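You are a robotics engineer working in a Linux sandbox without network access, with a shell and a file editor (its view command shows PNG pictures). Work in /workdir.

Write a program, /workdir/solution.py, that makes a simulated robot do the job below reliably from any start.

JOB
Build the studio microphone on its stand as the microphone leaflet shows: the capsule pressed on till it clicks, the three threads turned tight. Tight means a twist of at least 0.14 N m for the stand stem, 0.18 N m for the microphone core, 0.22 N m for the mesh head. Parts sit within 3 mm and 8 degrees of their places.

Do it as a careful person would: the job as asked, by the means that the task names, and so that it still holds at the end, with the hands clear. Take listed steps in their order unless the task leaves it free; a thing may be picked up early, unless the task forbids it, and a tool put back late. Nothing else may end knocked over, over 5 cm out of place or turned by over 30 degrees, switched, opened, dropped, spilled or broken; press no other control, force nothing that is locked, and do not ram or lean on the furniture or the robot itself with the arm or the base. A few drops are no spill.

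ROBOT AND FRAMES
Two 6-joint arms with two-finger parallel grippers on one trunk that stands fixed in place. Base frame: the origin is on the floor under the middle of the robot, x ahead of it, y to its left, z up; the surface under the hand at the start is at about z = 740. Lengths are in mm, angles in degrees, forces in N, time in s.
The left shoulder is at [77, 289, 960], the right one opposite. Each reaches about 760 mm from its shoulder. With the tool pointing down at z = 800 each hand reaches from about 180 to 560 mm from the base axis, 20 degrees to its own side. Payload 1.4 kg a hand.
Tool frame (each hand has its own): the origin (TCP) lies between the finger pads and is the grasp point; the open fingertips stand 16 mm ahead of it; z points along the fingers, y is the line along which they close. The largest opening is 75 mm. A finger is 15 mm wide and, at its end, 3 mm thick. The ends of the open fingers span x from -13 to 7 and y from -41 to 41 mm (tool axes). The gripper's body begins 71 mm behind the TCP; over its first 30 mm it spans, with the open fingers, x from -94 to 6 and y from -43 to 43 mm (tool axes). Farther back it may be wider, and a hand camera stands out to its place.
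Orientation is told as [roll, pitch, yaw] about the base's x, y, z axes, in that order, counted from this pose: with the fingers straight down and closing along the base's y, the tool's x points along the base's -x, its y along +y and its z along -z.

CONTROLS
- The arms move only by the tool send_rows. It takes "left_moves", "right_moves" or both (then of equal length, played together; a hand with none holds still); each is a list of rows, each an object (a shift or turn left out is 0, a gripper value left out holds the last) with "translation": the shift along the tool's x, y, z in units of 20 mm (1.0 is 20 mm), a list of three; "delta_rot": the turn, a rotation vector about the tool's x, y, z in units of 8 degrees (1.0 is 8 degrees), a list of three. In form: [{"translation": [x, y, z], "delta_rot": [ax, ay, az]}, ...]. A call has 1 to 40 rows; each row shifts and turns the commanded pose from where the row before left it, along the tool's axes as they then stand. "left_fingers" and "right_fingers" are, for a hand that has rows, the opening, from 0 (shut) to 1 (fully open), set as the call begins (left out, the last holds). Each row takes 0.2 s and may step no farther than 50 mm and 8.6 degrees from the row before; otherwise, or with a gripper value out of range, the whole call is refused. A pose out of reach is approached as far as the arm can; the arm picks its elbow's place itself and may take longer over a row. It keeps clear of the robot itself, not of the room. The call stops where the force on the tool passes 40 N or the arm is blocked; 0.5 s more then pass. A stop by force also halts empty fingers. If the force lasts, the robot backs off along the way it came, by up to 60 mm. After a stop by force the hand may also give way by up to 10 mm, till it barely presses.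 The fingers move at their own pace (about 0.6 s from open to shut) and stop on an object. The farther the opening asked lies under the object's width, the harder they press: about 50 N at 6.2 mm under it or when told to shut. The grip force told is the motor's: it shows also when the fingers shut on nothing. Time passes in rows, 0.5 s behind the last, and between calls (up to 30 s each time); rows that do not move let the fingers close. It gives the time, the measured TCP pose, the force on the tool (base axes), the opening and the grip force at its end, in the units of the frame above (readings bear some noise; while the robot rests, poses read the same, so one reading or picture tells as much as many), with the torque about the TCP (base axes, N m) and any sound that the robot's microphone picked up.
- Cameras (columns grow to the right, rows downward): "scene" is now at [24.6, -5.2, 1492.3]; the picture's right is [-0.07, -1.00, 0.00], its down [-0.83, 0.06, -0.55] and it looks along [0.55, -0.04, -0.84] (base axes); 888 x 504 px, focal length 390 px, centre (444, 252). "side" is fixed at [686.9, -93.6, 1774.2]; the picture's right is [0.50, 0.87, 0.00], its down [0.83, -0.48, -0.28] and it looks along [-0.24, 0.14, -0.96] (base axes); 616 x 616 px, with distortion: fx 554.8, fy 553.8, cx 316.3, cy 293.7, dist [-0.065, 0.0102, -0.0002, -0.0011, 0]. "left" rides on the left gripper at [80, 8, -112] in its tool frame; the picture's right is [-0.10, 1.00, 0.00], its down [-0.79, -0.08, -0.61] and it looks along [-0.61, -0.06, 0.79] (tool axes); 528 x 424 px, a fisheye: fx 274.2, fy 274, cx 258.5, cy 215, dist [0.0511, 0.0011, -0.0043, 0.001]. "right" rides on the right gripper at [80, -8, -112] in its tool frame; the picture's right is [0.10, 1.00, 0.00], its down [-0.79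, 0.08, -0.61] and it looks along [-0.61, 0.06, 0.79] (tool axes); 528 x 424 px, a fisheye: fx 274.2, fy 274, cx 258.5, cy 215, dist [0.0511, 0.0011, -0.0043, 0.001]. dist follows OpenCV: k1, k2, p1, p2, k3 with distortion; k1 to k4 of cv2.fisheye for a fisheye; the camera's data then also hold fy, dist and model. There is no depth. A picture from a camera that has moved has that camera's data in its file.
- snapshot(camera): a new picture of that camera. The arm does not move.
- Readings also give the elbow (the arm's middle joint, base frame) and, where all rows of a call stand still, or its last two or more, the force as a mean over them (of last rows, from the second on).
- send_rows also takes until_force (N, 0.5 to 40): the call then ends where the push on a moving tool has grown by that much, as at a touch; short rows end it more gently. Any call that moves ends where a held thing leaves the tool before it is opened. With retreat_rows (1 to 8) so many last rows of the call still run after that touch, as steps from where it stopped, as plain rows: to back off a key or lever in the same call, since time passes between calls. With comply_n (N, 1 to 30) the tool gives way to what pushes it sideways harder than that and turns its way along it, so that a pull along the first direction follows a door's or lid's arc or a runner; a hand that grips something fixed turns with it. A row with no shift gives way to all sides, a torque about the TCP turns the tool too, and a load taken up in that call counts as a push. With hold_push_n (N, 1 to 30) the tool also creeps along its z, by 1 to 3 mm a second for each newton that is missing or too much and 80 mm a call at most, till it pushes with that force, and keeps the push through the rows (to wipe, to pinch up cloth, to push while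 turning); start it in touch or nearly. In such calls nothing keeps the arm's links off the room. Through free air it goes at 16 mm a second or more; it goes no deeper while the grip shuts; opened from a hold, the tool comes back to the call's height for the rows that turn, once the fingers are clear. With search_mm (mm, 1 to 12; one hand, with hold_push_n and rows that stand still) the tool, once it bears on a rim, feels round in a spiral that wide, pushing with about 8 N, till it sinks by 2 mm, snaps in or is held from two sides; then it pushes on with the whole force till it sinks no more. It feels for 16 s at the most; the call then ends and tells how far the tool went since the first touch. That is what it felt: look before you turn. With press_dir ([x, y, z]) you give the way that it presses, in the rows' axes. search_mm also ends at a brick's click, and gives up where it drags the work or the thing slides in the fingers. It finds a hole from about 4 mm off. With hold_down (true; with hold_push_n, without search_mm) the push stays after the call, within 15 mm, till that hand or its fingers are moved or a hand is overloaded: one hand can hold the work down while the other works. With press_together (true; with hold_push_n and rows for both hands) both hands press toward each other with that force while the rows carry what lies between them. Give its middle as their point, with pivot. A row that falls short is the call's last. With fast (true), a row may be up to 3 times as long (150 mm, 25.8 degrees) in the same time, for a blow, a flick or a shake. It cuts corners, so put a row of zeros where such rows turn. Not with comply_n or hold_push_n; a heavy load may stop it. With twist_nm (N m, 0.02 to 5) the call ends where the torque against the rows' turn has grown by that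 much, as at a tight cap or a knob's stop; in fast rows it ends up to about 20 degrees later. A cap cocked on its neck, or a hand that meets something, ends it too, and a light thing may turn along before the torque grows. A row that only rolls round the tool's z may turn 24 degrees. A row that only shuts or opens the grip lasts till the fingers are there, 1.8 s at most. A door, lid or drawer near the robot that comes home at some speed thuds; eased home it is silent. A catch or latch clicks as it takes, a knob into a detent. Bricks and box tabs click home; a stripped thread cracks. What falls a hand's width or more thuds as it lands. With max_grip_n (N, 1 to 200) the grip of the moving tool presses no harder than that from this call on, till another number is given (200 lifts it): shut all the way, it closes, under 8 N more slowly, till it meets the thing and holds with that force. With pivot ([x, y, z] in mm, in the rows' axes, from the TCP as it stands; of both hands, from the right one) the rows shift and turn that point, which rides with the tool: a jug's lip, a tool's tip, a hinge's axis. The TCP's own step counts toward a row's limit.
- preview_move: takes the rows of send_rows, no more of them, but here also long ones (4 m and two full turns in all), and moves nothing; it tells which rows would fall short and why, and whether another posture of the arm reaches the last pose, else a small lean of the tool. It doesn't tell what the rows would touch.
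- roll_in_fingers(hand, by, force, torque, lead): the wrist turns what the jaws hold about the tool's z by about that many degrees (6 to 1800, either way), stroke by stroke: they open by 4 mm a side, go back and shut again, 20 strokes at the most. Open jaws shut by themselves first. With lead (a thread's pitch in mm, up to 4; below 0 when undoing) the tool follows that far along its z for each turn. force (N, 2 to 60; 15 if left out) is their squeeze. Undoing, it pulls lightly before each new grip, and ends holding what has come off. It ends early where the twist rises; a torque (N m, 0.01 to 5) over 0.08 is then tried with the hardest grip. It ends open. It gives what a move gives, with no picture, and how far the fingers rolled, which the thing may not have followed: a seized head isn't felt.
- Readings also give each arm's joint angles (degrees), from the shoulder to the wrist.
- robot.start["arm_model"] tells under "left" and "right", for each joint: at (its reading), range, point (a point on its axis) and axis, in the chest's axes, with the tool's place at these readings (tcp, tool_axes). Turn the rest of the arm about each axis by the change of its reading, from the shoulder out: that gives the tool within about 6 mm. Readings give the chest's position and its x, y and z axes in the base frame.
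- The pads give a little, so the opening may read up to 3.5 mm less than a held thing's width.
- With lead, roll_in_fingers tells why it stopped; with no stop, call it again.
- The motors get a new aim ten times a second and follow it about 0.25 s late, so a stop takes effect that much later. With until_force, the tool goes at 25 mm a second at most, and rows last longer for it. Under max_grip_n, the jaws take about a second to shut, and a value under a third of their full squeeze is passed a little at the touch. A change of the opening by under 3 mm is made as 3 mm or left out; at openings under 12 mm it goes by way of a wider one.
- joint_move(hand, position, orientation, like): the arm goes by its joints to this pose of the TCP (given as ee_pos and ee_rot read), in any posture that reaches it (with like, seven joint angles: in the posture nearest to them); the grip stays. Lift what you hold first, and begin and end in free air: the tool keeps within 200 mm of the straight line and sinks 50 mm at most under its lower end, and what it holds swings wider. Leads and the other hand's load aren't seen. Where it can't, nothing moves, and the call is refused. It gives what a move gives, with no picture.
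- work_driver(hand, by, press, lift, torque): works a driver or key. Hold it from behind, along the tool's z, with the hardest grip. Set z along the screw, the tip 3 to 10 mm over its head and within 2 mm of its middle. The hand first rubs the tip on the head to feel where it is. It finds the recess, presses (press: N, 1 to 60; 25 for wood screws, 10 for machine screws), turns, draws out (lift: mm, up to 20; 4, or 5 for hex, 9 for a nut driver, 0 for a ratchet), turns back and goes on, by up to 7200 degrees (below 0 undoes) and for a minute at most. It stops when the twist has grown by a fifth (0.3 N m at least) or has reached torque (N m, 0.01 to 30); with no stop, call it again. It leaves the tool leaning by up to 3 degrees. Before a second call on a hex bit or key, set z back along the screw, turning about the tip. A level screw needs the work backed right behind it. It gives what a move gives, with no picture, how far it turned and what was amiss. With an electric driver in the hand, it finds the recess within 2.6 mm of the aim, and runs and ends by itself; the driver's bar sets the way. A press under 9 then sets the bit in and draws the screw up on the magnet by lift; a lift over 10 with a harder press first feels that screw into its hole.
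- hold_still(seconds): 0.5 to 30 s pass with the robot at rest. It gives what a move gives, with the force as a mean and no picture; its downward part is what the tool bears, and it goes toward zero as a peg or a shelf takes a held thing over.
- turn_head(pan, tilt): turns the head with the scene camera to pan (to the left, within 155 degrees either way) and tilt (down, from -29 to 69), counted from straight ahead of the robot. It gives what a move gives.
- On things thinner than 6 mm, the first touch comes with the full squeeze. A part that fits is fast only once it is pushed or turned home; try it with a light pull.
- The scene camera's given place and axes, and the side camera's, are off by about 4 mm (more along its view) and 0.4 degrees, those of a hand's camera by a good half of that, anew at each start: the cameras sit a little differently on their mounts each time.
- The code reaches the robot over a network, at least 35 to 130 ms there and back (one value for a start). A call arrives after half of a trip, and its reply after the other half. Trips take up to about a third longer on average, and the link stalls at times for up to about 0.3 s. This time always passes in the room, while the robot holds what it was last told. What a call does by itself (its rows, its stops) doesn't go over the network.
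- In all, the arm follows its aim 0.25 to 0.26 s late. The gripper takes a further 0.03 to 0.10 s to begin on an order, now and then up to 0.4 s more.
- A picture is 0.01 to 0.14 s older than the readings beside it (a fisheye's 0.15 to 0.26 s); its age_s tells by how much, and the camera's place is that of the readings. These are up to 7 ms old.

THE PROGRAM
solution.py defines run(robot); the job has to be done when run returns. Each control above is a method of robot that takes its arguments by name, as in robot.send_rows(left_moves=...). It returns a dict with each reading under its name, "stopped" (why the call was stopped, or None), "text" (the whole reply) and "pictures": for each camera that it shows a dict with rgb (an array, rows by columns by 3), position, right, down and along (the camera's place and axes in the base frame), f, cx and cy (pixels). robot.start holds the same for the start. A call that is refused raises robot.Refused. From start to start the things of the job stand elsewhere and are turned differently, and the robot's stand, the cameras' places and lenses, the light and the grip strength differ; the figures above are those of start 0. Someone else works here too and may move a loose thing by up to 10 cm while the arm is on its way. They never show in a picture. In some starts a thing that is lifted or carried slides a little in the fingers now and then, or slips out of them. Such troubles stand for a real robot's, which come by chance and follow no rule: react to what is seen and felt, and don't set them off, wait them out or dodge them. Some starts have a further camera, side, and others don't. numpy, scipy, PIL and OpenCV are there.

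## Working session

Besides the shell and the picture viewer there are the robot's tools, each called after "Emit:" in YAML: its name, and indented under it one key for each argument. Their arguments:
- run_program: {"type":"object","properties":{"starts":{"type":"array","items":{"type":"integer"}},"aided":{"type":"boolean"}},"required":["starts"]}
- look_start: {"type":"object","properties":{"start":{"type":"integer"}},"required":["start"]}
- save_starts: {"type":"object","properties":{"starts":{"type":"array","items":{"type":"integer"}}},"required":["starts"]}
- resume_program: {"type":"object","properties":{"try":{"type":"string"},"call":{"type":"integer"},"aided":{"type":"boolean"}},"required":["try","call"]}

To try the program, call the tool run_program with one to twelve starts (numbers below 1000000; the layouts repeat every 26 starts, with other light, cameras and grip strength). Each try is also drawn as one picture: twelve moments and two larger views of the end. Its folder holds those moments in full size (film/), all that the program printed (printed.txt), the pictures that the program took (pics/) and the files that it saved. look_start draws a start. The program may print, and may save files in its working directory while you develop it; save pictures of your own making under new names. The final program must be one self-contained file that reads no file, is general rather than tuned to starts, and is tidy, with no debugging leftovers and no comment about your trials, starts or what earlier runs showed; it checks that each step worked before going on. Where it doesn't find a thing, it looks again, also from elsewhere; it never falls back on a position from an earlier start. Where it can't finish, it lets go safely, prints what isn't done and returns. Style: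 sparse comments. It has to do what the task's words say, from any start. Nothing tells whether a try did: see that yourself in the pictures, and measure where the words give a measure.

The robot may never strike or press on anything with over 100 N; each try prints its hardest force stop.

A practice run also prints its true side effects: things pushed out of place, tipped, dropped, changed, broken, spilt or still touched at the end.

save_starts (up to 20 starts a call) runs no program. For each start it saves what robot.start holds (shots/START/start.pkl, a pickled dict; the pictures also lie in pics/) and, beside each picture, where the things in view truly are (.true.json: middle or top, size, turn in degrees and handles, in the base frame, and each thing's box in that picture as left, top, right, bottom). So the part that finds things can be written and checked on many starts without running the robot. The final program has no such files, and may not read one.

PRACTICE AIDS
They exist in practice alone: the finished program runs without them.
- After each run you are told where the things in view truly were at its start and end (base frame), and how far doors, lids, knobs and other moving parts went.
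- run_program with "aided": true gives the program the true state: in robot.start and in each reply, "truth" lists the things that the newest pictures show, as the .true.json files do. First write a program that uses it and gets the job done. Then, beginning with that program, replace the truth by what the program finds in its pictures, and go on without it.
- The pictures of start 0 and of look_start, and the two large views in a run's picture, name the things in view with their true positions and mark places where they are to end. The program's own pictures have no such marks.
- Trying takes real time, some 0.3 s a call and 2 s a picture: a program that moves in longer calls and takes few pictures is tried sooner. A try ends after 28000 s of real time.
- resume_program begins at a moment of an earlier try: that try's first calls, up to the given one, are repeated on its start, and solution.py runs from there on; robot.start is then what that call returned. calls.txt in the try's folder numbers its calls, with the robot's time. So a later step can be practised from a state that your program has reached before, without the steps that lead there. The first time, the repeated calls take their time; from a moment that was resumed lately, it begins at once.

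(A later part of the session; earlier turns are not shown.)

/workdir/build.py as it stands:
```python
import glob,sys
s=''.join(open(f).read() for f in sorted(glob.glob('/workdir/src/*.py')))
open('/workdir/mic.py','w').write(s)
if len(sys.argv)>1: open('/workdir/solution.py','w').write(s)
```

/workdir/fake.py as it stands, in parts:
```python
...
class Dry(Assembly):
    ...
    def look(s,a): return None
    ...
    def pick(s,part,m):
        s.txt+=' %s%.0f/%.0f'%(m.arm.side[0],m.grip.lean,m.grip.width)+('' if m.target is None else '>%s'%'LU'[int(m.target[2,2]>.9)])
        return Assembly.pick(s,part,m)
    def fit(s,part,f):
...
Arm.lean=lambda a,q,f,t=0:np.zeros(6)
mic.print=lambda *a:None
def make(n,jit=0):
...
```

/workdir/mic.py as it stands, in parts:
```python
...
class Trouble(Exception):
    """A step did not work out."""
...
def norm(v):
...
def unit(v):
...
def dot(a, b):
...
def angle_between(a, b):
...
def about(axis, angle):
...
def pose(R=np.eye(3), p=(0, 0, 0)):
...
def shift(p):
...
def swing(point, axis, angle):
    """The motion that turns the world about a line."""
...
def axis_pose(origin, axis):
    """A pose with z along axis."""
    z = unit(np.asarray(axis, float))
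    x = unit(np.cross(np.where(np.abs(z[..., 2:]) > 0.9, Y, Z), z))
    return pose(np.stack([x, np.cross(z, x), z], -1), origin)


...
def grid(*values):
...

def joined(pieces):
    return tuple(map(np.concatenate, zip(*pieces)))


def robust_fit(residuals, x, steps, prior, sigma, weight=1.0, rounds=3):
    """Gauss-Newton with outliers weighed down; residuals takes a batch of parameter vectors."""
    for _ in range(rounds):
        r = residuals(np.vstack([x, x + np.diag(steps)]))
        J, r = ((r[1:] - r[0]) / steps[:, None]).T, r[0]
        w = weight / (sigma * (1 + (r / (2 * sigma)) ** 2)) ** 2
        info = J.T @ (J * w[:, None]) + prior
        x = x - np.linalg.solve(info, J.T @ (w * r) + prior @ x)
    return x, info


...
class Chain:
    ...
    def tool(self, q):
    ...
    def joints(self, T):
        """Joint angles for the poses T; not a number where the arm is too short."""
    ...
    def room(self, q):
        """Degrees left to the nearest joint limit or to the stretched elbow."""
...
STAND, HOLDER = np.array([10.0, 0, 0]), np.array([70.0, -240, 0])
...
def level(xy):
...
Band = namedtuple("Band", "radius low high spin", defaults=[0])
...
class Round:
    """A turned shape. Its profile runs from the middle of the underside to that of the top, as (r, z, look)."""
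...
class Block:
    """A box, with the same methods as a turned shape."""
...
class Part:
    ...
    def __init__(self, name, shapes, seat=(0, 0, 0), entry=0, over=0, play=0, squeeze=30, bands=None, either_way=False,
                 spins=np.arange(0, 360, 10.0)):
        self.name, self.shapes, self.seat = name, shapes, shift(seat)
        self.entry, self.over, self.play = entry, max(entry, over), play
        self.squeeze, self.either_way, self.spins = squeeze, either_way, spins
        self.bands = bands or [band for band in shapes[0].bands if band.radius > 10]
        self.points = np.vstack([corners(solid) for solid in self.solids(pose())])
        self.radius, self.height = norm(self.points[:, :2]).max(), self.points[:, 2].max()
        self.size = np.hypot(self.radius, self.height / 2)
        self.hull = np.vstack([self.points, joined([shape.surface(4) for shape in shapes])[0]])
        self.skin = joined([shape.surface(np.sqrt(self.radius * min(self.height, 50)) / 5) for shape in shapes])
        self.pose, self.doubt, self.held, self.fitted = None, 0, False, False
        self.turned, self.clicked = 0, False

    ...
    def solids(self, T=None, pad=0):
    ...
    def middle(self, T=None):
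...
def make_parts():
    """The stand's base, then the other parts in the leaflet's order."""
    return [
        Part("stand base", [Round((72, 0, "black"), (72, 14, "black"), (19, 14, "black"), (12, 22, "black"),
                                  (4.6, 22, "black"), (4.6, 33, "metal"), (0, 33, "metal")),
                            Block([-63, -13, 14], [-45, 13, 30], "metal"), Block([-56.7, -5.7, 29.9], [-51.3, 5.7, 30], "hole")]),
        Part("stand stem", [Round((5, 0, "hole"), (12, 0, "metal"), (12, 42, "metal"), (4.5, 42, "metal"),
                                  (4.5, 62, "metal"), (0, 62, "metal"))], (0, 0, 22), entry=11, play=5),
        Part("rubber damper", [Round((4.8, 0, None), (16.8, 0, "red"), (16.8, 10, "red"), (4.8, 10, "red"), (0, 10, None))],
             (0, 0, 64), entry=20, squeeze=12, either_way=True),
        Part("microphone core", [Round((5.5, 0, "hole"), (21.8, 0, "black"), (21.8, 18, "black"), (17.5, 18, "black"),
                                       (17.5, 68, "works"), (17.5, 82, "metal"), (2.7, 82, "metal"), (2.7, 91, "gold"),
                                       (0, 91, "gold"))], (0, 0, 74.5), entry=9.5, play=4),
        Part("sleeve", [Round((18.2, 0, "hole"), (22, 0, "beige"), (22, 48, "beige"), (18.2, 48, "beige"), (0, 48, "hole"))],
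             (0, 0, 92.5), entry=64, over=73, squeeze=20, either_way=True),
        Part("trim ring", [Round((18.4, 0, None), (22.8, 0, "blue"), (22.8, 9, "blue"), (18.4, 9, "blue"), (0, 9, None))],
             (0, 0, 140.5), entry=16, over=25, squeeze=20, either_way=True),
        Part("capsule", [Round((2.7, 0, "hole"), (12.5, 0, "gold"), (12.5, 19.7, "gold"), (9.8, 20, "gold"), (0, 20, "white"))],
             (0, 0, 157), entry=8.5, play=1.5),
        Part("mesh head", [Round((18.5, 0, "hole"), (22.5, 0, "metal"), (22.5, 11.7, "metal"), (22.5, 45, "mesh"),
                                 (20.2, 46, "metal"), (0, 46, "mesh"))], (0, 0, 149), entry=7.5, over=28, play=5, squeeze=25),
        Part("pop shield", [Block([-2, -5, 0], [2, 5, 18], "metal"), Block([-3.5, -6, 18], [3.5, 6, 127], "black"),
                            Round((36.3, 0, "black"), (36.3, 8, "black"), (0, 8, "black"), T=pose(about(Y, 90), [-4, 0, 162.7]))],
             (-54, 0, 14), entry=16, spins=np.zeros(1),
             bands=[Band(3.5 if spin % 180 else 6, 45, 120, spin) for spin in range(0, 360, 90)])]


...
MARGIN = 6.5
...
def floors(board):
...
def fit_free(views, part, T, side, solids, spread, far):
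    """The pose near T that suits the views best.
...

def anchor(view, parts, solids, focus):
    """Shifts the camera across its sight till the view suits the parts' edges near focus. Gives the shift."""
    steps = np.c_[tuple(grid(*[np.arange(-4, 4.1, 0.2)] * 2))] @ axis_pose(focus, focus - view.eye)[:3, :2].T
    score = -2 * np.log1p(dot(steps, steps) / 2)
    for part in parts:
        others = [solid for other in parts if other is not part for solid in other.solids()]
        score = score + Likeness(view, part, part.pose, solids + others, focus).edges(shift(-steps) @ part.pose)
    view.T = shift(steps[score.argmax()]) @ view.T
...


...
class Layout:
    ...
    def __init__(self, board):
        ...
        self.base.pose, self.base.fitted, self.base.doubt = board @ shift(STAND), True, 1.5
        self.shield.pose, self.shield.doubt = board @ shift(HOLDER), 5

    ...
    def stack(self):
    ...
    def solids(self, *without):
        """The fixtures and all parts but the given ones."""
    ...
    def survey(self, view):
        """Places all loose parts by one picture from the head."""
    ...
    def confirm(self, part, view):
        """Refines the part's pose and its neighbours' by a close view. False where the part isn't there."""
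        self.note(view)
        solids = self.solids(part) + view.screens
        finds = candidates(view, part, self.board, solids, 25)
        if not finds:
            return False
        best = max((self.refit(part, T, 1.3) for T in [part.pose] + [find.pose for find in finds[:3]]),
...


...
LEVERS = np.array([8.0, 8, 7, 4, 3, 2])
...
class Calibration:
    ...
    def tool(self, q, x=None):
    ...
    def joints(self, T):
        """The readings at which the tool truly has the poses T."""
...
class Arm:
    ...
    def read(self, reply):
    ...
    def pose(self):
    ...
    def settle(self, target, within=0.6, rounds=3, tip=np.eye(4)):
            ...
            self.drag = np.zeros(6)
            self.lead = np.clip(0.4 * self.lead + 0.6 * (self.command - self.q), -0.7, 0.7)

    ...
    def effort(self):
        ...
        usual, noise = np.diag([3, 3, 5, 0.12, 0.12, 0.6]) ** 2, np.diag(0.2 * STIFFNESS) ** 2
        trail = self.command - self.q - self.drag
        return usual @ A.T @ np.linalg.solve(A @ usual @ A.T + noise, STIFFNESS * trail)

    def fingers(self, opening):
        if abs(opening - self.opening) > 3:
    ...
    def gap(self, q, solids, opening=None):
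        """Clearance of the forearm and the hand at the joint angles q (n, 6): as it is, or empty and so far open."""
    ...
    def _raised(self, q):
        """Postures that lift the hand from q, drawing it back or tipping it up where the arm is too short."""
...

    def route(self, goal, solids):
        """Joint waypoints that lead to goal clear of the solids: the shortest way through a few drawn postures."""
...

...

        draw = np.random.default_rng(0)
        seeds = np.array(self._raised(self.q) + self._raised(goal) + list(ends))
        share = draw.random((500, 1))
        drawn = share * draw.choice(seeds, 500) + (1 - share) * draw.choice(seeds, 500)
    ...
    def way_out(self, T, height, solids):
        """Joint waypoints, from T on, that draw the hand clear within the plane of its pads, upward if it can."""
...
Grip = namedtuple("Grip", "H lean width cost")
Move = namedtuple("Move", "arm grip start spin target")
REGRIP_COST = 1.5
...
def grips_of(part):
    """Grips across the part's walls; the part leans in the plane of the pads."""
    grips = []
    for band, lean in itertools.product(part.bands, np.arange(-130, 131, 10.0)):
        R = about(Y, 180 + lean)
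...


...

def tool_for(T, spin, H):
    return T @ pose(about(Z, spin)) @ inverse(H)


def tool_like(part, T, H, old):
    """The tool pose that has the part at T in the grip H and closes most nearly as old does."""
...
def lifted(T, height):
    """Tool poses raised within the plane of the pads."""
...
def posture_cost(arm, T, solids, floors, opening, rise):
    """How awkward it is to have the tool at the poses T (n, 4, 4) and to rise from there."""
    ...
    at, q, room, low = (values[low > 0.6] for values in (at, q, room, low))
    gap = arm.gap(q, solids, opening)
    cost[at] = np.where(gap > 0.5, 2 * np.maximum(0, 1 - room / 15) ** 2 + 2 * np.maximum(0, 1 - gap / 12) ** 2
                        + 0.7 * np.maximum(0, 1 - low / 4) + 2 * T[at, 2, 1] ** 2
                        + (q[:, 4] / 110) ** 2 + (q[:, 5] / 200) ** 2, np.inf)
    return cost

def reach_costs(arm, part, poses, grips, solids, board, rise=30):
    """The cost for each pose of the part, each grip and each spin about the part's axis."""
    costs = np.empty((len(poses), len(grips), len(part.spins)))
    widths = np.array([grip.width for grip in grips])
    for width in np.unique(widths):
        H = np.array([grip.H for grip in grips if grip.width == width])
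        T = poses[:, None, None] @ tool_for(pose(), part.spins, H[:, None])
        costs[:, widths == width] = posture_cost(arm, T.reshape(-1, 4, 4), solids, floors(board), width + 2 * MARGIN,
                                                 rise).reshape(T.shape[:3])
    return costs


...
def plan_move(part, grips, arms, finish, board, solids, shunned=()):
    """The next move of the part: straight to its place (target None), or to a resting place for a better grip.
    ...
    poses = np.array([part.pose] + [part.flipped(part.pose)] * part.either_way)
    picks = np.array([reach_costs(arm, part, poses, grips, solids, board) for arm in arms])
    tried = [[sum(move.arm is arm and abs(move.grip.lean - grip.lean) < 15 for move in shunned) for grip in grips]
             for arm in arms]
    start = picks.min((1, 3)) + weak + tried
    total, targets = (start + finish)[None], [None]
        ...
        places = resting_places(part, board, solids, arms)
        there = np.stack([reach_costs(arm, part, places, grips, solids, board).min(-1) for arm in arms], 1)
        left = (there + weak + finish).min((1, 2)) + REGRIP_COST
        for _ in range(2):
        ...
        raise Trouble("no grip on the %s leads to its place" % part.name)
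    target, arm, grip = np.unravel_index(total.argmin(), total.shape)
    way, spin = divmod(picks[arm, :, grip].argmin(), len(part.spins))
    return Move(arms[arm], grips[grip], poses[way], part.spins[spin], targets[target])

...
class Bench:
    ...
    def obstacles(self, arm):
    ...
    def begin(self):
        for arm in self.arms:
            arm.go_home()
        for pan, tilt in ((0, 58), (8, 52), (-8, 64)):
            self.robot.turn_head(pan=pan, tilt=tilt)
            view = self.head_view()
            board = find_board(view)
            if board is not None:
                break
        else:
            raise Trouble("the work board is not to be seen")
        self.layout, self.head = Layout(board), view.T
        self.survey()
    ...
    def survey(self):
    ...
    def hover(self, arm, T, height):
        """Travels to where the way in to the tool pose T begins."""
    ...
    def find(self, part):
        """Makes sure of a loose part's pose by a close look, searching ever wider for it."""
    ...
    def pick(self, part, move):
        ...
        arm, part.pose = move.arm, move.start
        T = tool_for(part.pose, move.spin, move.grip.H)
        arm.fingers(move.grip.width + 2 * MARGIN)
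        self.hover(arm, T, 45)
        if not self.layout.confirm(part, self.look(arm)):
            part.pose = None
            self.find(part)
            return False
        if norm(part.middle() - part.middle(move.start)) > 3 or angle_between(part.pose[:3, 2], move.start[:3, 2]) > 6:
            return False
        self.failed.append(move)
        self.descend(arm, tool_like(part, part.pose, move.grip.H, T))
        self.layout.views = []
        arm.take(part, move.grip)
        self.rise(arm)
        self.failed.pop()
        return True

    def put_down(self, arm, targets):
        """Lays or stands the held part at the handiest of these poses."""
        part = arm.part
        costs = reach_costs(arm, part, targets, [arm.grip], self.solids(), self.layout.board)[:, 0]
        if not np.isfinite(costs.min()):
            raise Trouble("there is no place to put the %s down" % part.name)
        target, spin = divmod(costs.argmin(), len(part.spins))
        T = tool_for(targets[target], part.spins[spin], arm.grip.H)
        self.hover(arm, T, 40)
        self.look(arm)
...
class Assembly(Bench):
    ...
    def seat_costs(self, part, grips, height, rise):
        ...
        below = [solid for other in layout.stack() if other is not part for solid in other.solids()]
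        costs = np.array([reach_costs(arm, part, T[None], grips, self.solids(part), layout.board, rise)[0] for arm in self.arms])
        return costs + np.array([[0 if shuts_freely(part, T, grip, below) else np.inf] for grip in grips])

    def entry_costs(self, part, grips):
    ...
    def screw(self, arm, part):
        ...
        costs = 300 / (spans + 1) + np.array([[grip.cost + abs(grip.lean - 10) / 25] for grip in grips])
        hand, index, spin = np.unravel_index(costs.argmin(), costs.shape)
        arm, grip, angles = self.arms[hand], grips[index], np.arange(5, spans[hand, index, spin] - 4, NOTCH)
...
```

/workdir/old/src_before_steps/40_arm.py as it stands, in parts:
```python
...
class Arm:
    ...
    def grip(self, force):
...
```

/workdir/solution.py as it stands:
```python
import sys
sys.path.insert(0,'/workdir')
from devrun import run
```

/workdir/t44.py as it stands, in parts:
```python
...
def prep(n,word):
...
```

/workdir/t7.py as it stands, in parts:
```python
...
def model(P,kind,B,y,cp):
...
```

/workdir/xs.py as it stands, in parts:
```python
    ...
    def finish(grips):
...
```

View /workdir/pics/a.png

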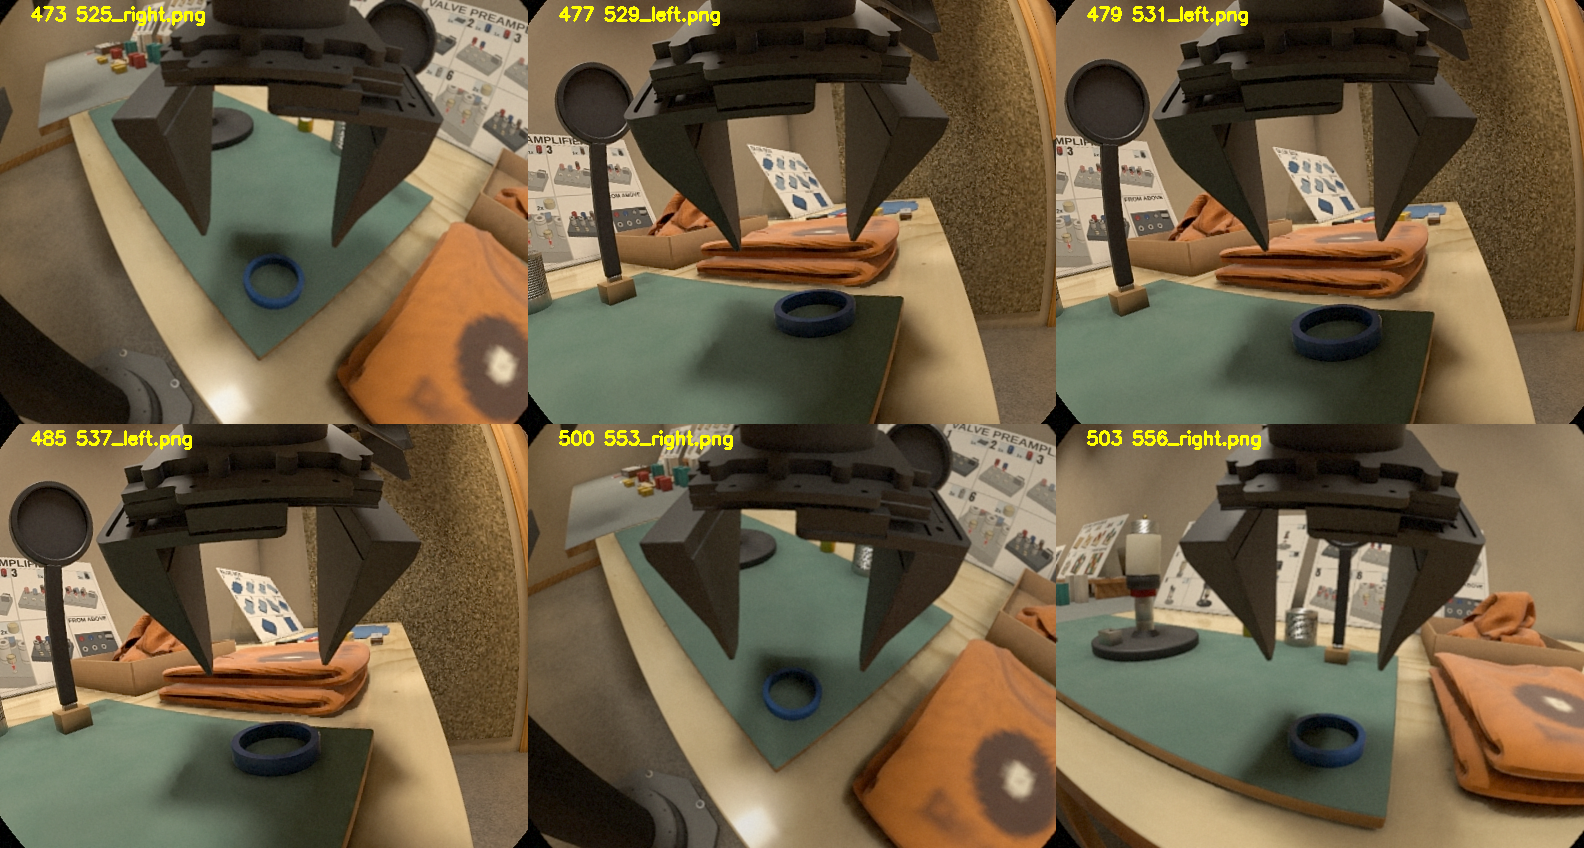

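```bash
cd /workdir; cp -r src old/src_038; cat > ed.py <<'E'
def sub(f,a,b,n=1):
    p='/workdir/src/'+f+'.py'; s=open(p).read(); assert s.count(a)==n,(f,s.count(a),a[:60]); open(p,'w').write(s.replace(a,b))
E
python3 - <<'E'
from ed import sub
sub('10_geometry','''    """A pose with z along axis."""
    z = unit(np.asarray(axis, float))
    x = unit(np.cross(np.where(np.abs(z[..., 2:]) > 0.9, Y, Z), z))
    return pose(np.stack([x, np.cross(z, x), z], -1), origin)''','''    """A pose with z along axis and y level."""
    z = unit(np.asarray(axis, float))
    y = unit(np.cross(z, np.where(np.abs(z[..., 2:]) > 0.9, X, Z)))
    return pose(np.stack([np.cross(y, z), y, z], -1), origin)''')
sub('30_parts','Block([-63, -13, 14], [-45, 13, 30], "metal"), Block([-56.7, -5.7, 29.9], [-51.3, 5.7, 30], "hole")]),',
 'Block([-63.5, -14, 14], [-44.5, 14, 30], "metal"), Block([-57, -6.5, 29.9], [-51, 6.5, 30], "hole")]),')
sub('30_parts','''[Block([-2, -5, 0], [2, 5, 18], "metal"), Block([-3.5, -6, 18], [3.5, 6, 127], "black"),
                            Round((36.3, 0, "black"), (36.3, 8, "black"), (0, 8, "black"), T=pose(about(Y, 90), [-4, 0, 162.7]))],''',
'''[Block([-2.5, -6, 0], [2.5, 6, 18], "metal"), Block([-4, -7, 18], [4, 7, 127], "black"),
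                            Round((36.8, 0, "black"), (36.8, 8, "black"), (0, 8, "black"), T=pose(about(Y, 90), [-4, 0, 163]))],''')
sub('30_parts','Band(3.5 if spin % 180 else 6, 45, 120, spin)','Band(4 if spin % 180 else 7, 40, 92, spin)')
sub('30_parts','spins=np.arange(0, 360, 10.0)','spins=np.arange(0, 360, 5.0)')
sub('50_grasp','np.arange(-130, 131, 10.0)','np.arange(-140, 141, 5.0)')
sub('50_grasp','''    gap = arm.gap(q, solids, opening)
''','''    gap, far = arm.gap(q, solids, opening), norm((T[at, :3, 3] - arm.chain.root)[:, :2])
''')
sub('50_grasp','''+ (q[:, 4] / 110) ** 2 + (q[:, 5] / 200) ** 2, np.inf)''','''+ (q[:, 4] / 110) ** 2 + (q[:, 5] / 200) ** 2 + np.maximum(0, far - 500) / 130, np.inf)''')
sub('37_sight','board @ shift(HOLDER), 5','board @ shift(HOLDER + X), 2')
sub('37_sight','''def anchor(view, parts, solids, focus):
    """Shifts the camera across its sight till the view suits the parts' edges near focus. Gives the shift."""
    steps = np.c_[tuple(grid(*[np.arange(-4, 4.1, 0.2)] * 2))] @''','''def anchor(view, parts, solids, focus, reach=4):
    """Shifts the camera across its sight till the view suits the parts' edges near focus. Gives the shift."""
    steps = np.c_[tuple(grid(*[np.linspace(-reach, reach, 41)] * 2))] @''')
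sub('40_arm','''        for _ in range(rounds):
            miss''','''        trail = self.command - self.q - self.drag
        self.lead = np.clip(self.lead, trail - 0.3, trail + 0.3)
        for _ in range(rounds):
            miss''')
sub('40_arm','(self.command - self.q), -0.7, 0.7)','(self.command - self.q), -2.5, 2.5)')
sub('40_arm','''    def route(self, goal, solids):''','''    def _escape(self, q, solids):
        """Postures that lead from q, step by step, to more room, and on upward from there."""
        draw, found = np.random.default_rng(0), [q]
        for _ in range(5):
            ways = found[-1] + np.linspace(0, 35, 6)[:, None, None] * unit(draw.normal(size=(120, 6))) / LEVERS
            gaps = self.gap(ways.reshape(-1, 6), solids).reshape(6, -1)
            gain = (gaps[-1] - gaps[0]) * (gaps.min(0) >= gaps[0]) * (self.chain.room(ways[-1]) > 1)
            if gaps[0, 0] > 30 or gain.max() < 1:
                break
            found.append(ways[-1, gain.argmax()])
        return found[1:] + self._raised(found[-1]) * (len(found) > 1)

    def route(self, goal, solids):''')
sub('40_arm','''        seeds = np.array(self._raised(self.q) + self._raised(goal) + list(ends))
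''','''        seeds = np.array([q for end in ends for q in self._raised(end) + self._escape(end, solids)] + list(ends))
''')
sub('60_bench','''        arm.fingers(move.grip.width + 2 * MARGIN)
        self.hover(arm, T, 45)
        if not self.layout.confirm(part, self.look(arm)):
            part.pose = None
            self.find(part)
            return False
        if norm(part.middle() - part.middle(move.start)) > 3 or angle_between(part.pose[:3, 2], move.start[:3, 2]) > 6:
            return False
        self.failed.append(move)
        self.descend''','''        self.failed.append(move)
        arm.fingers(move.grip.width + 2 * MARGIN)
        self.hover(arm, T, 45)
        view = self.look(arm)
        astray = anchor(view, [part], self.layout.solids(part), part.middle(), 7)
        if not self.layout.confirm(part, view):
            part.pose = None
        if part.pose is None or (np.abs(part.pose - move.start)[:3, 2:] > [0.12, 4]).any():
            self.failed.pop()
            return False
        part.pose = shift(-astray) @ part.pose
        self.descend''')
sub('60_bench','''        self.find(part)
        for _ in range(8):
            move = plan_move(part, grips_of(part), self.arms, finish, self.layout.board, self.solids(part), self.failed)
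            if self.pick(part, move):
                if move.target is None:
                    return move.arm
                self.put_down(move.arm, move.target[None])
                self.find(part)
''','''        for arm in self.arms:
            if arm.part is part:
                return arm
        for _ in range(8):
            self.find(part)
            move = plan_move(part, grips_of(part), self.arms, finish, self.layout.board, self.solids(part), self.failed)
            if self.pick(part, move):
                if move.target is None:
                    return move.arm
                self.put_down(move.arm, move.target[None])
''')
sub('60_bench','''        costs = reach_costs(arm, part, targets, [arm.grip], self.solids(), self.layout.board)[:, 0]
        if not np.isfinite(costs.min()):
            raise Trouble("there is no place to put the %s down" % part.name)
        target, spin = divmod(costs.argmin(), len(part.spins))
        T = tool_for(targets[target], part.spins[spin], arm.grip.H)
''','''        for drop in (0, 2, 4, 7, 10):
            costs = reach_costs(arm, part, shift(drop * Z) @ targets, [arm.grip], self.solids(), self.layout.board)[:, 0]
            if np.isfinite(costs.min()):
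                break
        else:
            raise Trouble("there is no place to put the %s down" % part.name)
        target, spin = divmod(costs.argmin(), len(part.spins))
        T = shift(drop * Z) @ tool_for(targets[target], part.spins[spin], arm.grip.H)
''')
sub('37_sight','''        solids = self.solids(part) + view.screens
        finds = candidates''','''        solids = self.solids(part) + view.screens
        if part is self.shield and part.pose[2, 2] > 0.9:
            return fit_free([view], part, part.pose, X, solids, np.array([2, 2, 1, 1, 1, 1]), np.zeros((1, 6))).edges > 0.45
        finds = candidates''')
E
python3 build.py; export OMP_NUM_THREADS=1 OPENBLAS_NUM_THREADS=1; time python3 fake.py '(3,10,21,23,13,7)' capsule head shield 2>&1 | cut -c1-420
```

```text
Still running in the background as job /tmp/bash_jobs.1000/9112eb09774b (pid 7349).
```

```bash
cd /workdir; cat /tmp/bash_jobs.1000/9112eb09774b/stdout; free -m; kill -- -$(cat /tmp/bash_jobs.1000/9112eb09774b/pid); python3 - <<'E'
from dev import *
for p in make_parts()[1:]:
    t=time.time(); print(p.name,len(grips_of(p)),'%.1f'%(time.time()-t))
E
```

```text
               total        used        free      shared  buff/cache   available
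Mem:            3984         425        3631          13         103        3558
Swap:              0           0           0
stand stem 416 0.7
rubber damper 522 0.3
microphone core 406 1.3
sleeve 565 0.7
trim ring 501 0.3
capsule 807 0.4
mesh head 558 0.7
pop shield 828 3.0
```

```bash
cd /workdir; python3 - <<'E'
from ed import sub
sub('50_grasp','''def reach_costs(arm, part, poses, grips, solids, board, rise=30):
    """The cost for each pose of the part, each grip and each spin about the part's axis."""
    costs = np.empty((len(poses), len(grips), len(part.spins)))
    widths = np.array([grip.width for grip in grips])
    for width in np.unique(widths):
        H = np.array([grip.H for grip in grips if grip.width == width])
        T = poses[:, None, None] @ tool_for(pose(), part.spins, H[:, None])
        costs[:, widths == width] = posture_cost(arm, T.reshape(-1, 4, 4), solids, floors(board), width + 2 * MARGIN,
                                                 rise).reshape(T.shape[:3])
    return costs
''','''def reach_costs(arm, spins, poses, grips, solids, board, rise=30):
    """The cost for each pose of a part, each grip and each spin about the part's axis."""
    costs = np.empty((len(poses), len(grips), len(spins)))
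    widths = np.array([grip.width for grip in grips])
    for width in np.unique(widths):
        tools = tool_for(pose(), spins, np.array([grip.H for grip in grips if grip.width == width])[:, None])
        for cost, T in zip(costs, poses):
            cost[widths == width] = posture_cost(arm, T @ tools.reshape(-1, 4, 4), solids, floors(board),
                                                 width + 2 * MARGIN, rise).reshape(tools.shape[:2])
    return costs
''')
sub('50_grasp','reach_costs(arm, part, poses, grips, solids, board) for arm','reach_costs(arm, part.spins, poses, grips, solids, board) for arm')
sub('50_grasp','''        there = np.stack([reach_costs(arm, part, places, grips, solids, board).min(-1) for arm in arms], 1)
''','''        there = np.full((len(places),) + start.shape, np.inf)
        for hand, arm in enumerate(arms):
            useful = np.flatnonzero(np.minimum(start, finish + weak)[hand] < 7)
            useful = np.r_[useful, np.flatnonzero(np.isfinite(start[hand]))[:0 if len(useful) > 150 else None]]
            there[:, hand, useful] = reach_costs(arm, part.spins[::2], places, [grips[k] for k in useful], solids, board).min(-1)
''')
sub('50_grasp','''            useful = np.flatnonzero(np.minimum(start, finish + weak)[hand] < 7)
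            useful = np.r_[useful, np.flatnonzero(np.isfinite(start[hand]))[:0 if len(useful) > 150 else None]]
''','''            useful = np.union1d(np.argsort(start[hand])[:110], np.argsort(finish[hand] + weak)[:60])
''')
sub('60_bench','reach_costs(arm, part, shift(drop * Z)','reach_costs(arm, part.spins, shift(drop * Z)')
sub('70_steps','''        costs = np.array([reach_costs(arm, part, T[None], grips, self.solids(part), layout.board, rise)[0] for arm in self.arms])
''','''        costs = np.vstack([reach_costs(arm, part.spins, [T], grips, self.solids(part), layout.board, rise) for arm in self.arms])
''')
E
python3 build.py; export OMP_NUM_THREADS=1 OPENBLAS_NUM_THREADS=1; time timeout 400 python3 fake.py '(3,10,21,23,13,7)' capsule head shield 2>&1 | cut -c1-420
```

```text
== 3 base [530.  30.] t32 | capsule: r50/25.pick(s,part,m) |         ~~~~~~~~~~~~~^^^^^^^^^^
  File "/workdir/mic.py", line 1766, in pick |  astray = anchor(view, [part], self.layout.solids(part), part.middle(), 7)
  File "/workdir/mic.py", line 897, in anchor |  steps = np.c_[tuple(grid(*[np.linspace(-reach, reach, 41)] * 2))] @ axis_pose(focus, focus - view.eye)[:3, :2].T |                                                                                               ^^^^^^^^
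AttributeError: 'NoneType' object has no attribute 'eye'

== 10 base [ 530. -120.] t31 | capsule: r25/25.pick(s,part,m) |         ~~~~~~~~~~~~~^^^^^^^^^^
  File "/workdir/mic.py", line 1766, in pick |  astray = anchor(view, [part], self.layout.solids(part), part.middle(), 7)
  File "/workdir/mic.py", line 897, in anchor |  steps = np.c_[tuple(grid(*[np.linspace(-reach, reach, 41)] * 2))] @ axis_pose(focus, focus - view.eye)[:3, :2].T |                                                                                               ^^^^^^^^
AttributeError: 'NoneType' object has no attribute 'eye'

== 21 base [530. -70.] t79 | capsule: [no grip on the capsule leads to its place @plan_move<fetch<put_on<fit] [no grip on the capsule leads to its place @plan_move<fetch<put_on<fit] [no grip on the capsule leads to its place @plan_move<fetch<put_on<fit] [no grip on the capsule leads to its place @plan_move<fetch<put_on<fit] FAILED (17s) | head: r55/45.pick(s,part,m) |         ~~~~~~~~~~~~~^^^^^^^^^^
  File "/workdir/mic.py", line 1766, in pick |  astray = anchor(view, [part], self.layout.solids(part), part.middle(), 7)
  File "/workdir/mic.py", line 897, in anchor |  steps = np.c_[tuple(grid(*[np.linspace(-reach, reach, 41)] * 2))] @ axis_pose(focus, focus - view.eye)[:3, :2].T |                                                                                               ^^^^^^^^
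AttributeError: 'NoneType' object has no attribute 'eye'

== 23 base [480.  30.] t81 | capsule: r40/25 [the right hand has no free way @route<travel<hover<pick] r40/25 [the right hand has no free way @route<travel<hover<pick] r40/25 [the right hand has no free way @route<travel<hover<pick] r40/25 [the right hand has no free way @route<travel<hover<pick] FAILED (32s) | head: r45/45.pick(s,part,m) |         ~~~~~~~~~~~~~^^^^^^^^^^
  File "/workdir/mic.py", line 1766, in pick |  astray = anchor(view, [part], self.layout.solids(part), part.middle(), 7)
  File "/workdir/mic.py", line 897, in anchor |  steps = np.c_[tuple(grid(*[np.linspace(-reach, reach, 41)] * 2))] @ axis_pose(focus, focus - view.eye)[:3, :2].T |                                                                                               ^^^^^^^^
AttributeError: 'NoneType' object has no attribute 'eye'

== 13 base [ 430. -120.] t31 | capsule: r25/25.pick(s,part,m) |         ~~~~~~~~~~~~~^^^^^^^^^^
  File "/workdir/mic.py", line 1766, in pick |  astray = anchor(view, [part], self.layout.solids(part), part.middle(), 7)
  File "/workdir/mic.py", line 897, in anchor |  steps = np.c_[tuple(grid(*[np.linspace(-reach, reach, 41)] * 2))] @ axis_pose(focus, focus - view.eye)[:3, :2].T |                                                                                               ^^^^^^^^
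AttributeError: 'NoneType' object has no attribute 'eye'

== 7 base [430. -20.] t32 | capsule: r25/25.pick(s,part,m) |         ~~~~~~~~~~~~~^^^^^^^^^^
  File "/workdir/mic.py", line 1766, in pick |  astray = anchor(view, [part], self.layout.solids(part), part.middle(), 7)
  File "/workdir/mic.py", line 897, in anchor |  steps = np.c_[tuple(grid(*[np.linspace(-reach, reach, 41)] * 2))] @ axis_pose(focus, focus - view.eye)[:3, :2].T |                                                                                               ^^^^^^^^
AttributeError: 'NoneType' object has no attribute 'eye'

real	0m39.928s
user	1m10.360s
sys	0m1.695s
```

```bash
cd /workdir; sed -i 's/^mic.print=lambda \*a:None/mic.print=lambda *a:None\nmic.anchor=lambda *a:np.zeros(3)/' fake.py; export OMP_NUM_THREADS=1 OPENBLAS_NUM_THREADS=1; time timeout 400 python3 fake.py '(3,10,21,23,13,7)' capsule head shield 2>&1 | cut -c1-420; python3 t44.py | head -14
```

```text
== 3 base [530.  30.] t450 | capsule: r50/25 (5s) | head: r135/45>L l60/45 S112 (11s) | shield: r60/14 (7s)
== 10 base [ 530. -120.] t398 | capsule: r25/25 (5s) | head: r35/45 S122 (5s) | shield: r60/14 (8s)
== 21 base [530. -70.] t375 | capsule: [no grip on the capsule leads to its place @plan_move<fetch<put_on<fit] [no grip on the capsule leads to its place @plan_move<fetch<put_on<fit] [no grip on the capsule leads to its place @plan_move<fetch<put_on<fit] [no grip on the capsule leads to its place @plan_move<fetch<put_on<fit] FAILED (17s) | head: r55/45 S122 (5s) | shield: r60/14 (7s)
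== 23 base [480.  30.] t372 | capsule: r40/25 [the right hand has no free way @route<travel<hover<pick] r40/25 [the right hand has no free way @route<travel<hover<pick] r40/25 [the right hand has no free way @route<travel<hover<pick] r40/25 [the right hand has no free way @route<travel<hover<pick] FAILED (30s) | head: r45/45 S138 (4s) | shield: r60/14 (7s)
== 13 base [ 430. -120.] t382 | capsule: r25/25 (6s) | head: r-45/45>U r15/45 S222 (17s) | shield: r60/14 (8s)
== 7 base [430. -20.] t390 | capsule: r25/25 (6s) | head: r45/45 S158 (5s) | shield: r60/14 (6s)
23 capsule 807 [ 592.  -167.   761.8] [0. 0. 1.]
   left -6.3 lean 55 spin 315 room 3.5 low -0.5 gap -6.3 [480.  30. 759.] [-38.  82. -61. -80.  -5.  -3.]
   left -7.3 lean 55 spin 315 room 3.5 low -2.5 gap -7.3 [480.  30. 759.] [-38.  83. -61. -80.  -5.  -3.]
   left -8.6 lean 55 spin 320 room 3.8 low -2.5 gap -8.6 [ 541. -210.  915.] [-39.  82. -60. -80.  -0.   0.]
   left -9.5 lean 55 spin 320 room 3.8 low -0.5 gap -9.5 [ 541. -210.  915.] [-39.  82. -60. -80.  -0.   0.]
   left -11.6 lean 55 spin 325 room 3.1 low -2.5 gap -11.6 [ 541. -210.  915.] [-40.  83. -62. -79.   5.   4.]
   right 2.8 lean 35 spin 305 room 8.0 low 4.4 gap 2.8 [ 596. -101.  774.] [ 21.  71. -48. -31. -33. -73.]
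   right 2.3 lean 35 spin 305 room 7.9 low 6.4 gap 2.3 [ 541. -210.  915.] [ 21.  70. -48. -31. -33. -73.]
   right 2.0 lean 40 spin 305 room 10.2 low 8.4 gap 2.0 [ 541. -210.  915.] [ 22.  69. -44. -34. -38. -74.]
   right 1.8 lean 40 spin 305 room 10.3 low 6.4 gap 1.8 [ 596. -101.  774.] [ 22.  69. -44. -35. -38. -74.]
   right 1.5 lean 40 spin 310 room 14.9 low 6.4 gap 1.5 [ 541. -210.  915.] [ 22.  65. -36. -43. -37. -67.]
21 capsule 807 [ 679.  -259.   752.5] [-1.  -0.1  0. ]
   right -0.1 lean -60 spin 10 room 4.1 low -0.1 gap 2.5 [ 591. -310.  915.] [  5.  74. -56. -53.  -9.  -0.]
   right -0.1 lean -60 spin 10 room 2.7 low -0.1 gap 3.7 [ 591. -310.  915.] [  5.  76. -58. -52.  -9.  -0.]
real	1m25.140s
user	2m43.729s
sys	0m1.831s
```

```bash
cd /workdir; python3 - <<'E'
from ed import sub
sub('50_grasp','''Move = namedtuple("Move", "arm grip start spin target")''','''# start is the part's pose, and spin and askew (a pose in the tool's frame) tell how the open fingers come round it.
Move = namedtuple("Move", "arm grip start spin askew target")''')
sub('50_grasp','''def tool_for(T, spin, H):''','''def askew(grip, angle):
    """The grip with the pads at an angle to the part's walls; they square the part as they close."""
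    origin, axis = grip.H[:3, 3], grip.H[:3, 2]
    return grip._replace(H=swing(origin + axis * dot(8 * Z - origin, axis), np.cross(Y, axis), angle) @ grip.H)


def tool_for(T, spin, H):''')
sub('50_grasp','''    picks = np.array([reach_costs(arm, part.spins, poses, grips, solids, board) for arm in arms])
''','''    picks, angles = [], []
    for angle in (0, -7, 7, -14, 14) if len(part.spins) > 1 else (0,):
        slanted, near = [askew(grip, angle) for grip in grips], solids + part.solids(pad=2) * bool(angle)
        picks.append([reach_costs(arm, part.spins, poses, slanted, near, board) for arm in arms])
        angles.append(angle)
        if np.min(picks[0]) < 2:
            break
    picks = np.array(picks)
''')
sub('50_grasp','start = picks.min((1, 3)) + weak + tried','start = picks.min((0, 2, 4)) + weak + tried')
sub('50_grasp','''    way, spin = divmod(picks[arm, :, grip].argmin(), len(part.spins))
    return Move(arms[arm], grips[grip], poses[way], part.spins[spin], targets[target])''','''    slant, way, spin = cheapest(picks[:, arm, :, grip])
    return Move(arms[arm], grips[grip], poses[way], part.spins[spin], askew(grips[grip], angles[slant]).H, targets[target])''')
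sub('50_grasp','np.unravel_index(total.argmin(), total.shape)','cheapest(total)')
sub('70_steps','np.unravel_index(costs.argmin(), costs.shape)','cheapest(costs)',3)
sub('60_bench','divmod(costs.argmin(), len(part.spins))','cheapest(costs)')
sub('10_geometry','''def joined(pieces):''','''def cheapest(costs):
    return np.unravel_index(costs.argmin(), costs.shape)


def joined(pieces):''')
sub('60_bench','T = tool_for(part.pose, move.spin, move.grip.H)','T = tool_for(part.pose, move.spin, move.askew)')
sub('60_bench','tool_like(part, part.pose, move.grip.H, T)','tool_like(part, part.pose, move.askew, T)')
E
sed -i "s|m.grip.lean,m.grip.width)+(''|m.grip.lean,m.grip.width)+('a%.0f'%angle_between(m.askew[:3,2],m.grip.H[:3,2]))*(abs(m.askew[1,2])>.01)+(''|" fake.py
python3 build.py; export OMP_NUM_THREADS=1 OPENBLAS_NUM_THREADS=1; time timeout 500 python3 fake.py '(3,10,21,23)' capsule head 2>&1 | cut -c1-420
```

```text
== 3 base [530.  30.] t27 | capsule:ove): |     ~~~~~~~~~^^^^^^^^^^^^
  File "/workdir/fake.py", line 52, in pick |  s.txt+=' %s%.0f/%.0f'%(m.arm.side[0],m.grip.lean,m.grip.width)+('a%.0f'%angle_between(m.askew[:3,2],m.grip.H[:3,2]))*(abs(m.askew[1,2])>.01)+('' if m.target is None else '>%s'%'LU'[int(m.target[2,2]>.9)]) |                                                                 ~~~~~~~~~~~~~~~~~~~~~~~~~~~~~~~~~~~~~~~~~~~~~~~~~~~~~^^~~~~~~~~~~~~~~~~~~~~~~
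TypeError: can't multiply sequence by non-int of type 'numpy.bool'

== 10 base [ 530. -120.] t27 | capsule:ove): |     ~~~~~~~~~^^^^^^^^^^^^
  File "/workdir/fake.py", line 52, in pick |  s.txt+=' %s%.0f/%.0f'%(m.arm.side[0],m.grip.lean,m.grip.width)+('a%.0f'%angle_between(m.askew[:3,2],m.grip.H[:3,2]))*(abs(m.askew[1,2])>.01)+('' if m.target is None else '>%s'%'LU'[int(m.target[2,2]>.9)]) |                                                                 ~~~~~~~~~~~~~~~~~~~~~~~~~~~~~~~~~~~~~~~~~~~~~~~~~~~~~^^~~~~~~~~~~~~~~~~~~~~~~
TypeError: can't multiply sequence by non-int of type 'numpy.bool'

== 21 base [530. -70.] t26 | capsule:ove): |     ~~~~~~~~~^^^^^^^^^^^^
  File "/workdir/fake.py", line 52, in pick |  s.txt+=' %s%.0f/%.0f'%(m.arm.side[0],m.grip.lean,m.grip.width)+('a%.0f'%angle_between(m.askew[:3,2],m.grip.H[:3,2]))*(abs(m.askew[1,2])>.01)+('' if m.target is None else '>%s'%'LU'[int(m.target[2,2]>.9)]) |                                                                 ~~~~~~~~~~~~~~~~~~~~~~~~~~~~~~~~~~~~~~~~~~~~~~~~~~~~~^^~~~~~~~~~~~~~~~~~~~~~~
TypeError: can't multiply sequence by non-int of type 'numpy.bool'

== 23 base [480.  30.] t26 | capsule:ove): |     ~~~~~~~~~^^^^^^^^^^^^
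  File "/workdir/fake.py", line 52, in pick |  s.txt+=' %s%.0f/%.0f'%(m.arm.side[0],m.grip.lean,m.grip.width)+('a%.0f'%angle_between(m.askew[:3,2],m.grip.H[:3,2]))*(abs(m.askew[1,2])>.01)+('' if m.target is None else '>%s'%'LU'[int(m.target[2,2]>.9)]) |                                                                 ~~~~~~~~~~~~~~~~~~~~~~~~~~~~~~~~~~~~~~~~~~~~~~~~~~~~~^^~~~~~~~~~~~~~~~~~~~~~~
TypeError: can't multiply sequence by non-int of type 'numpy.bool'

real	0m9.342s
user	0m16.243s
sys	0m0.761s
```

```bash
cd /workdir; sed -i 's/\*(abs(m.askew\[1,2\])>.01)/*bool(abs(m.askew[1,2])>.01)/' fake.py; export OMP_NUM_THREADS=1 OPENBLAS_NUM_THREADS=1; time timeout 500 python3 fake.py '(3,10,21,23)' capsule head 2>&1 | cut -c1-420
```

```text
== 3 base [530.  30.] t394 | capsule: r50/25 (5s) | head: r135/45>L l60/45 S112 (11s)
== 10 base [ 530. -120.] t347 | capsule: r25/25 (5s) | head: r35/45 S122 (5s)
== 21 base [530. -70.] t382 | capsule: r-60/25a14>L r60/25 (10s) | head: r55/45 S122 (5s)
== 23 base [480.  30.] t358 | capsule: r45/25a7 [the right hand has no free way @route<travel<hover<pick] r30/25a7 (15s) | head: r45/45 S138 (4s)
real	0m37.674s
user	1m3.146s
sys	0m1.210s
```

```bash
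cd /workdir; cat > t47.py <<'E'
from t44 import *
J,p=prep(23,'capsule'); J.survey(); J.find(p)
m=plan_move(p,grips_of(p),J.arms,J.entry_costs(p,grips_of(p)).min(-1),J.layout.board,J.solids(p),[])
arm=m.arm; T=tool_for(m.start,m.spin,m.askew); arm.fingers(m.grip.width+13); O=J.obstacles(arm)
w=arm.way_out(T,45,O); print(m.grip.lean,m.spin,len(w)); print(arm.gap(w,O)); print(arm.chain.room(w)); print(arm.model.tool(w)[[0,-1],:3,3])
def why(q): 
    g=[arm.gap(q[None],[s])[0] for s in O]; return [(round(g[k],1),O[k].T[:3,3].round().tolist()) for k in np.argsort(g)[:3]]
print(why(w[0]),why(w[-1]))
for q in arm._escape(w[-1],O): print('esc',q,why(q))
for q in arm._raised(w[-1]): print('rai',q,why(q))
E
python3 t47.py
```

```text
45.0 340.0 2
[1.3 1. ]
[29.8 29.7]
[[ 586.2 -164.2  774.2]
 [ 586.3 -163.9  777. ]]
[(np.float64(1.3), [541.0, -210.0, 915.0]), (np.float64(1.9), [596.0, -101.0, 774.0]), (np.float64(4.0), [470.0, 30.0, 727.0])] [(np.float64(1.0), [541.0, -210.0, 915.0]), (np.float64(3.1), [596.0, -101.0, 774.0]), (np.float64(5.6), [592.0, -167.0, 762.0])]
esc [ 23.9  53.2 -10.7 -82.8 -39.5 -29.3] [(np.float64(5.1), [541.0, -210.0, 915.0]), (np.float64(13.8), [596.0, -101.0, 774.0]), (np.float64(23.2), [541.0, -210.0, 824.0])]
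esc [ 25.3  51.7 -12.4 -88.8 -34.7 -27.2] [(np.float64(28.0), [541.0, -210.0, 915.0]), (np.float64(40.0), [470.0, 30.0, 596.0]), (np.float64(40.0), [410.0, 170.0, 754.0])]
esc [ 27.5  52.1 -15.  -94.5 -35.2 -23.9] [(np.float64(40.0), [470.0, 30.0, 596.0]), (np.float64(40.0), [470.0, 30.0, 727.0]), (np.float64(40.0), [410.0, 170.0, 754.0])]
esc [ 27.5  49.8 -16.9 -90.4 -35.2 -23.9] [(np.float64(40.0), [470.0, 30.0, 596.0]), (np.float64(40.0), [470.0, 30.0, 727.0]), (np.float64(40.0), [410.0, 170.0, 754.0])]
esc [ 27.5  48.  -19.5 -86.  -35.2 -23.9] [(np.float64(40.0), [470.0, 30.0, 596.0]), (np.float64(40.0), [470.0, 30.0, 727.0]), (np.float64(40.0), [410.0, 170.0, 754.0])]
esc [ 27.5  45.9 -25.1 -78.3 -35.2 -23.9] [(np.float64(40.0), [470.0, 30.0, 596.0]), (np.float64(40.0), [470.0, 30.0, 727.0]), (np.float64(40.0), [410.0, 170.0, 754.0])]
esc [ 27.5  39.5 -27.7 -69.3 -35.2 -23.9] [(np.float64(40.0), [470.0, 30.0, 596.0]), (np.float64(40.0), [470.0, 30.0, 727.0]), (np.float64(40.0), [410.0, 170.0, 754.0])]
esc [ 27.4  30.5 -29.3 -58.7 -35.1 -23.9] [(np.float64(40.0), [470.0, 30.0, 596.0]), (np.float64(40.0), [470.0, 30.0, 727.0]), (np.float64(40.0), [410.0, 170.0, 754.0])]
esc [ 27.4  37.7   1.1 -96.3 -35.1 -23.9] [(np.float64(27.1), [541.0, -210.0, 915.0]), (np.float64(40.0), [470.0, 30.0, 596.0]), (np.float64(40.0), [410.0, 170.0, 754.0])]
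esc [ 27.3  15.1  15.5 -88.1 -35.  -23.8] [(np.float64(31.3), [541.0, -210.0, 915.0]), (np.float64(40.0), [470.0, 30.0, 596.0]), (np.float64(40.0), [410.0, 170.0, 754.0])]
esc [ 27.2   7.7  -7.8 -57.4 -35.  -23.8] [(np.float64(40.0), [470.0, 30.0, 596.0]), (np.float64(40.0), [470.0, 30.0, 727.0]), (np.float64(40.0), [410.0, 170.0, 754.0])]
rai [ 22.8  50.4  -9.6 -73.6 -32.2 -29.6] [(np.float64(-7.3), [541.0, -210.0, 915.0]), (np.float64(11.4), [541.0, -210.0, 824.0]), (np.float64(13.7), [596.0, -101.0, 774.0])]
rai [ 22.8  47.9 -11.2 -69.6 -32.2 -29.6] [(np.float64(-14.7), [541.0, -210.0, 915.0]), (np.float64(12.7), [541.0, -210.0, 824.0]), (np.float64(25.8), [596.0, -101.0, 774.0])]
rai [ 22.8  44.7 -15.  -62.5 -32.2 -29.6] [(np.float64(-17.0), [541.0, -210.0, 915.0]), (np.float64(21.3), [541.0, -210.0, 824.0]), (np.float64(40.0), [470.0, 30.0, 596.0])]
rai [ 22.7  36.8 -15.5 -54.1 -32.1 -29.6] [(np.float64(-5.2), [541.0, -210.0, 915.0]), (np.float64(39.5), [541.0, -210.0, 824.0]), (np.float64(40.0), [470.0, 30.0, 596.0])]
rai [ 22.7  26.1 -15.  -44.  -32.1 -29.5] [(np.float64(30.8), [541.0, -210.0, 915.0]), (np.float64(40.0), [470.0, 30.0, 596.0]), (np.float64(40.0), [410.0, 170.0, 754.0])]
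rai [ 22.7  39.    7.7 -79.4 -32.1 -29.5] [(np.float64(-15.8), [541.0, -210.0, 915.0]), (np.float64(-9.8), [541.0, -210.0, 824.0]), (np.float64(31.8), [541.0, -210.0, 761.0])]
rai [ 22.6  15.3  23.5 -71.6 -32.  -29.4] [(np.float64(40.0), [470.0, 30.0, 596.0]), (np.float64(40.0), [470.0, 30.0, 727.0]), (np.float64(40.0), [410.0, 170.0, 754.0])]
rai [ 22.5   3.8   4.4 -41.1 -32.  -29.3] [(np.float64(40.0), [470.0, 30.0, 596.0]), (np.float64(40.0), [470.0, 30.0, 727.0]), (np.float64(40.0), [410.0, 170.0, 754.0])]
```

```bash
cd /workdir; python3 - <<'E'
from ed import sub
sub('50_grasp','''    gap, far = arm.gap(q, solids, opening), norm((T[at, :3, 3] - arm.chain.root)[:, :2])
''','''    gap, far = arm.gap(q, solids, opening), norm((T[at, :3, 3] - arm.chain.root)[:, :2])
    clear = at[gap > 0.5]
    above, behind = (arm.gap(np.nan_to_num(arm.model.joints(out)), solids, opening)
                     for out in (lifted(T[clear], 25), T[clear] @ shift(-30 * Z)))
    gap[gap > 0.5] = np.minimum(gap[gap > 0.5], np.maximum(above, behind))
''')
sub('40_arm','''        ways = [up, up + 0.3 * home, up + 0.5 * back, up + 0.7 * home, up + 1.2 * back]
        ways += [1.2 * back + 0.3 * up, -1.2 * T[:3, 2]] if self.part is None else []
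''','''        ways = [up, up + 0.3 * home, up + 0.5 * back, up + 0.7 * home, up + 1.2 * back, 1.2 * back + 0.3 * up, -1.2 * T[:3, 2]]
''')
sub('50_grasp','''    slant, way, spin = cheapest''','''    global LAST; LAST = total.min(), start[arm, grip], picks[:, arm, :, grip].min()
    slant, way, spin = cheapest''')
E
sed -i "s|        return Assembly.pick(s,part,m)|        s.txt+='{%.1f %.1f}'%mic.LAST[::2]; w=m.arm.way_out; m.arm.fingers(m.grip.width+13); n=len(w(tool_for(m.start,m.spin,m.askew),45,s.obstacles(m.arm))); s.txt+='W%d'%n*(n<17)\n        return Assembly.pick(s,part,m)|" fake.py
python3 build.py; export OMP_NUM_THREADS=1 OPENBLAS_NUM_THREADS=1; time timeout 500 python3 fake.py '(3,10,21,23)' capsule head 2>&1 | cut -c1-420
```

```text
== 3 base [530.  30.] t394 | capsule: r50/25{1.2 0.0} (7s) | head: r135/45>L{3.7 1.3} l60/45{0.4 0.2} S112 (15s)
== 10 base [ 530. -120.] t345 | capsule: r25/25{0.6 0.0} (7s) | head: r35/45{2.1 2.0}W9 S122 (6s)
== 21 base [530. -70.] t382 | capsule: r-60/25a14>L{7.8 4.5}W15 r60/25{1.3 0.4} (13s) | head: r55/45{0.1 0.0} S122 (7s)
== 23 base [480.  30.] t346 | capsule: r30/25a7{3.0 2.1}W11 (13s) | head: r45/45{0.7 0.5} S138 (6s)
real	0m44.112s
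user	1m17.634s
sys	0m1.356s
```

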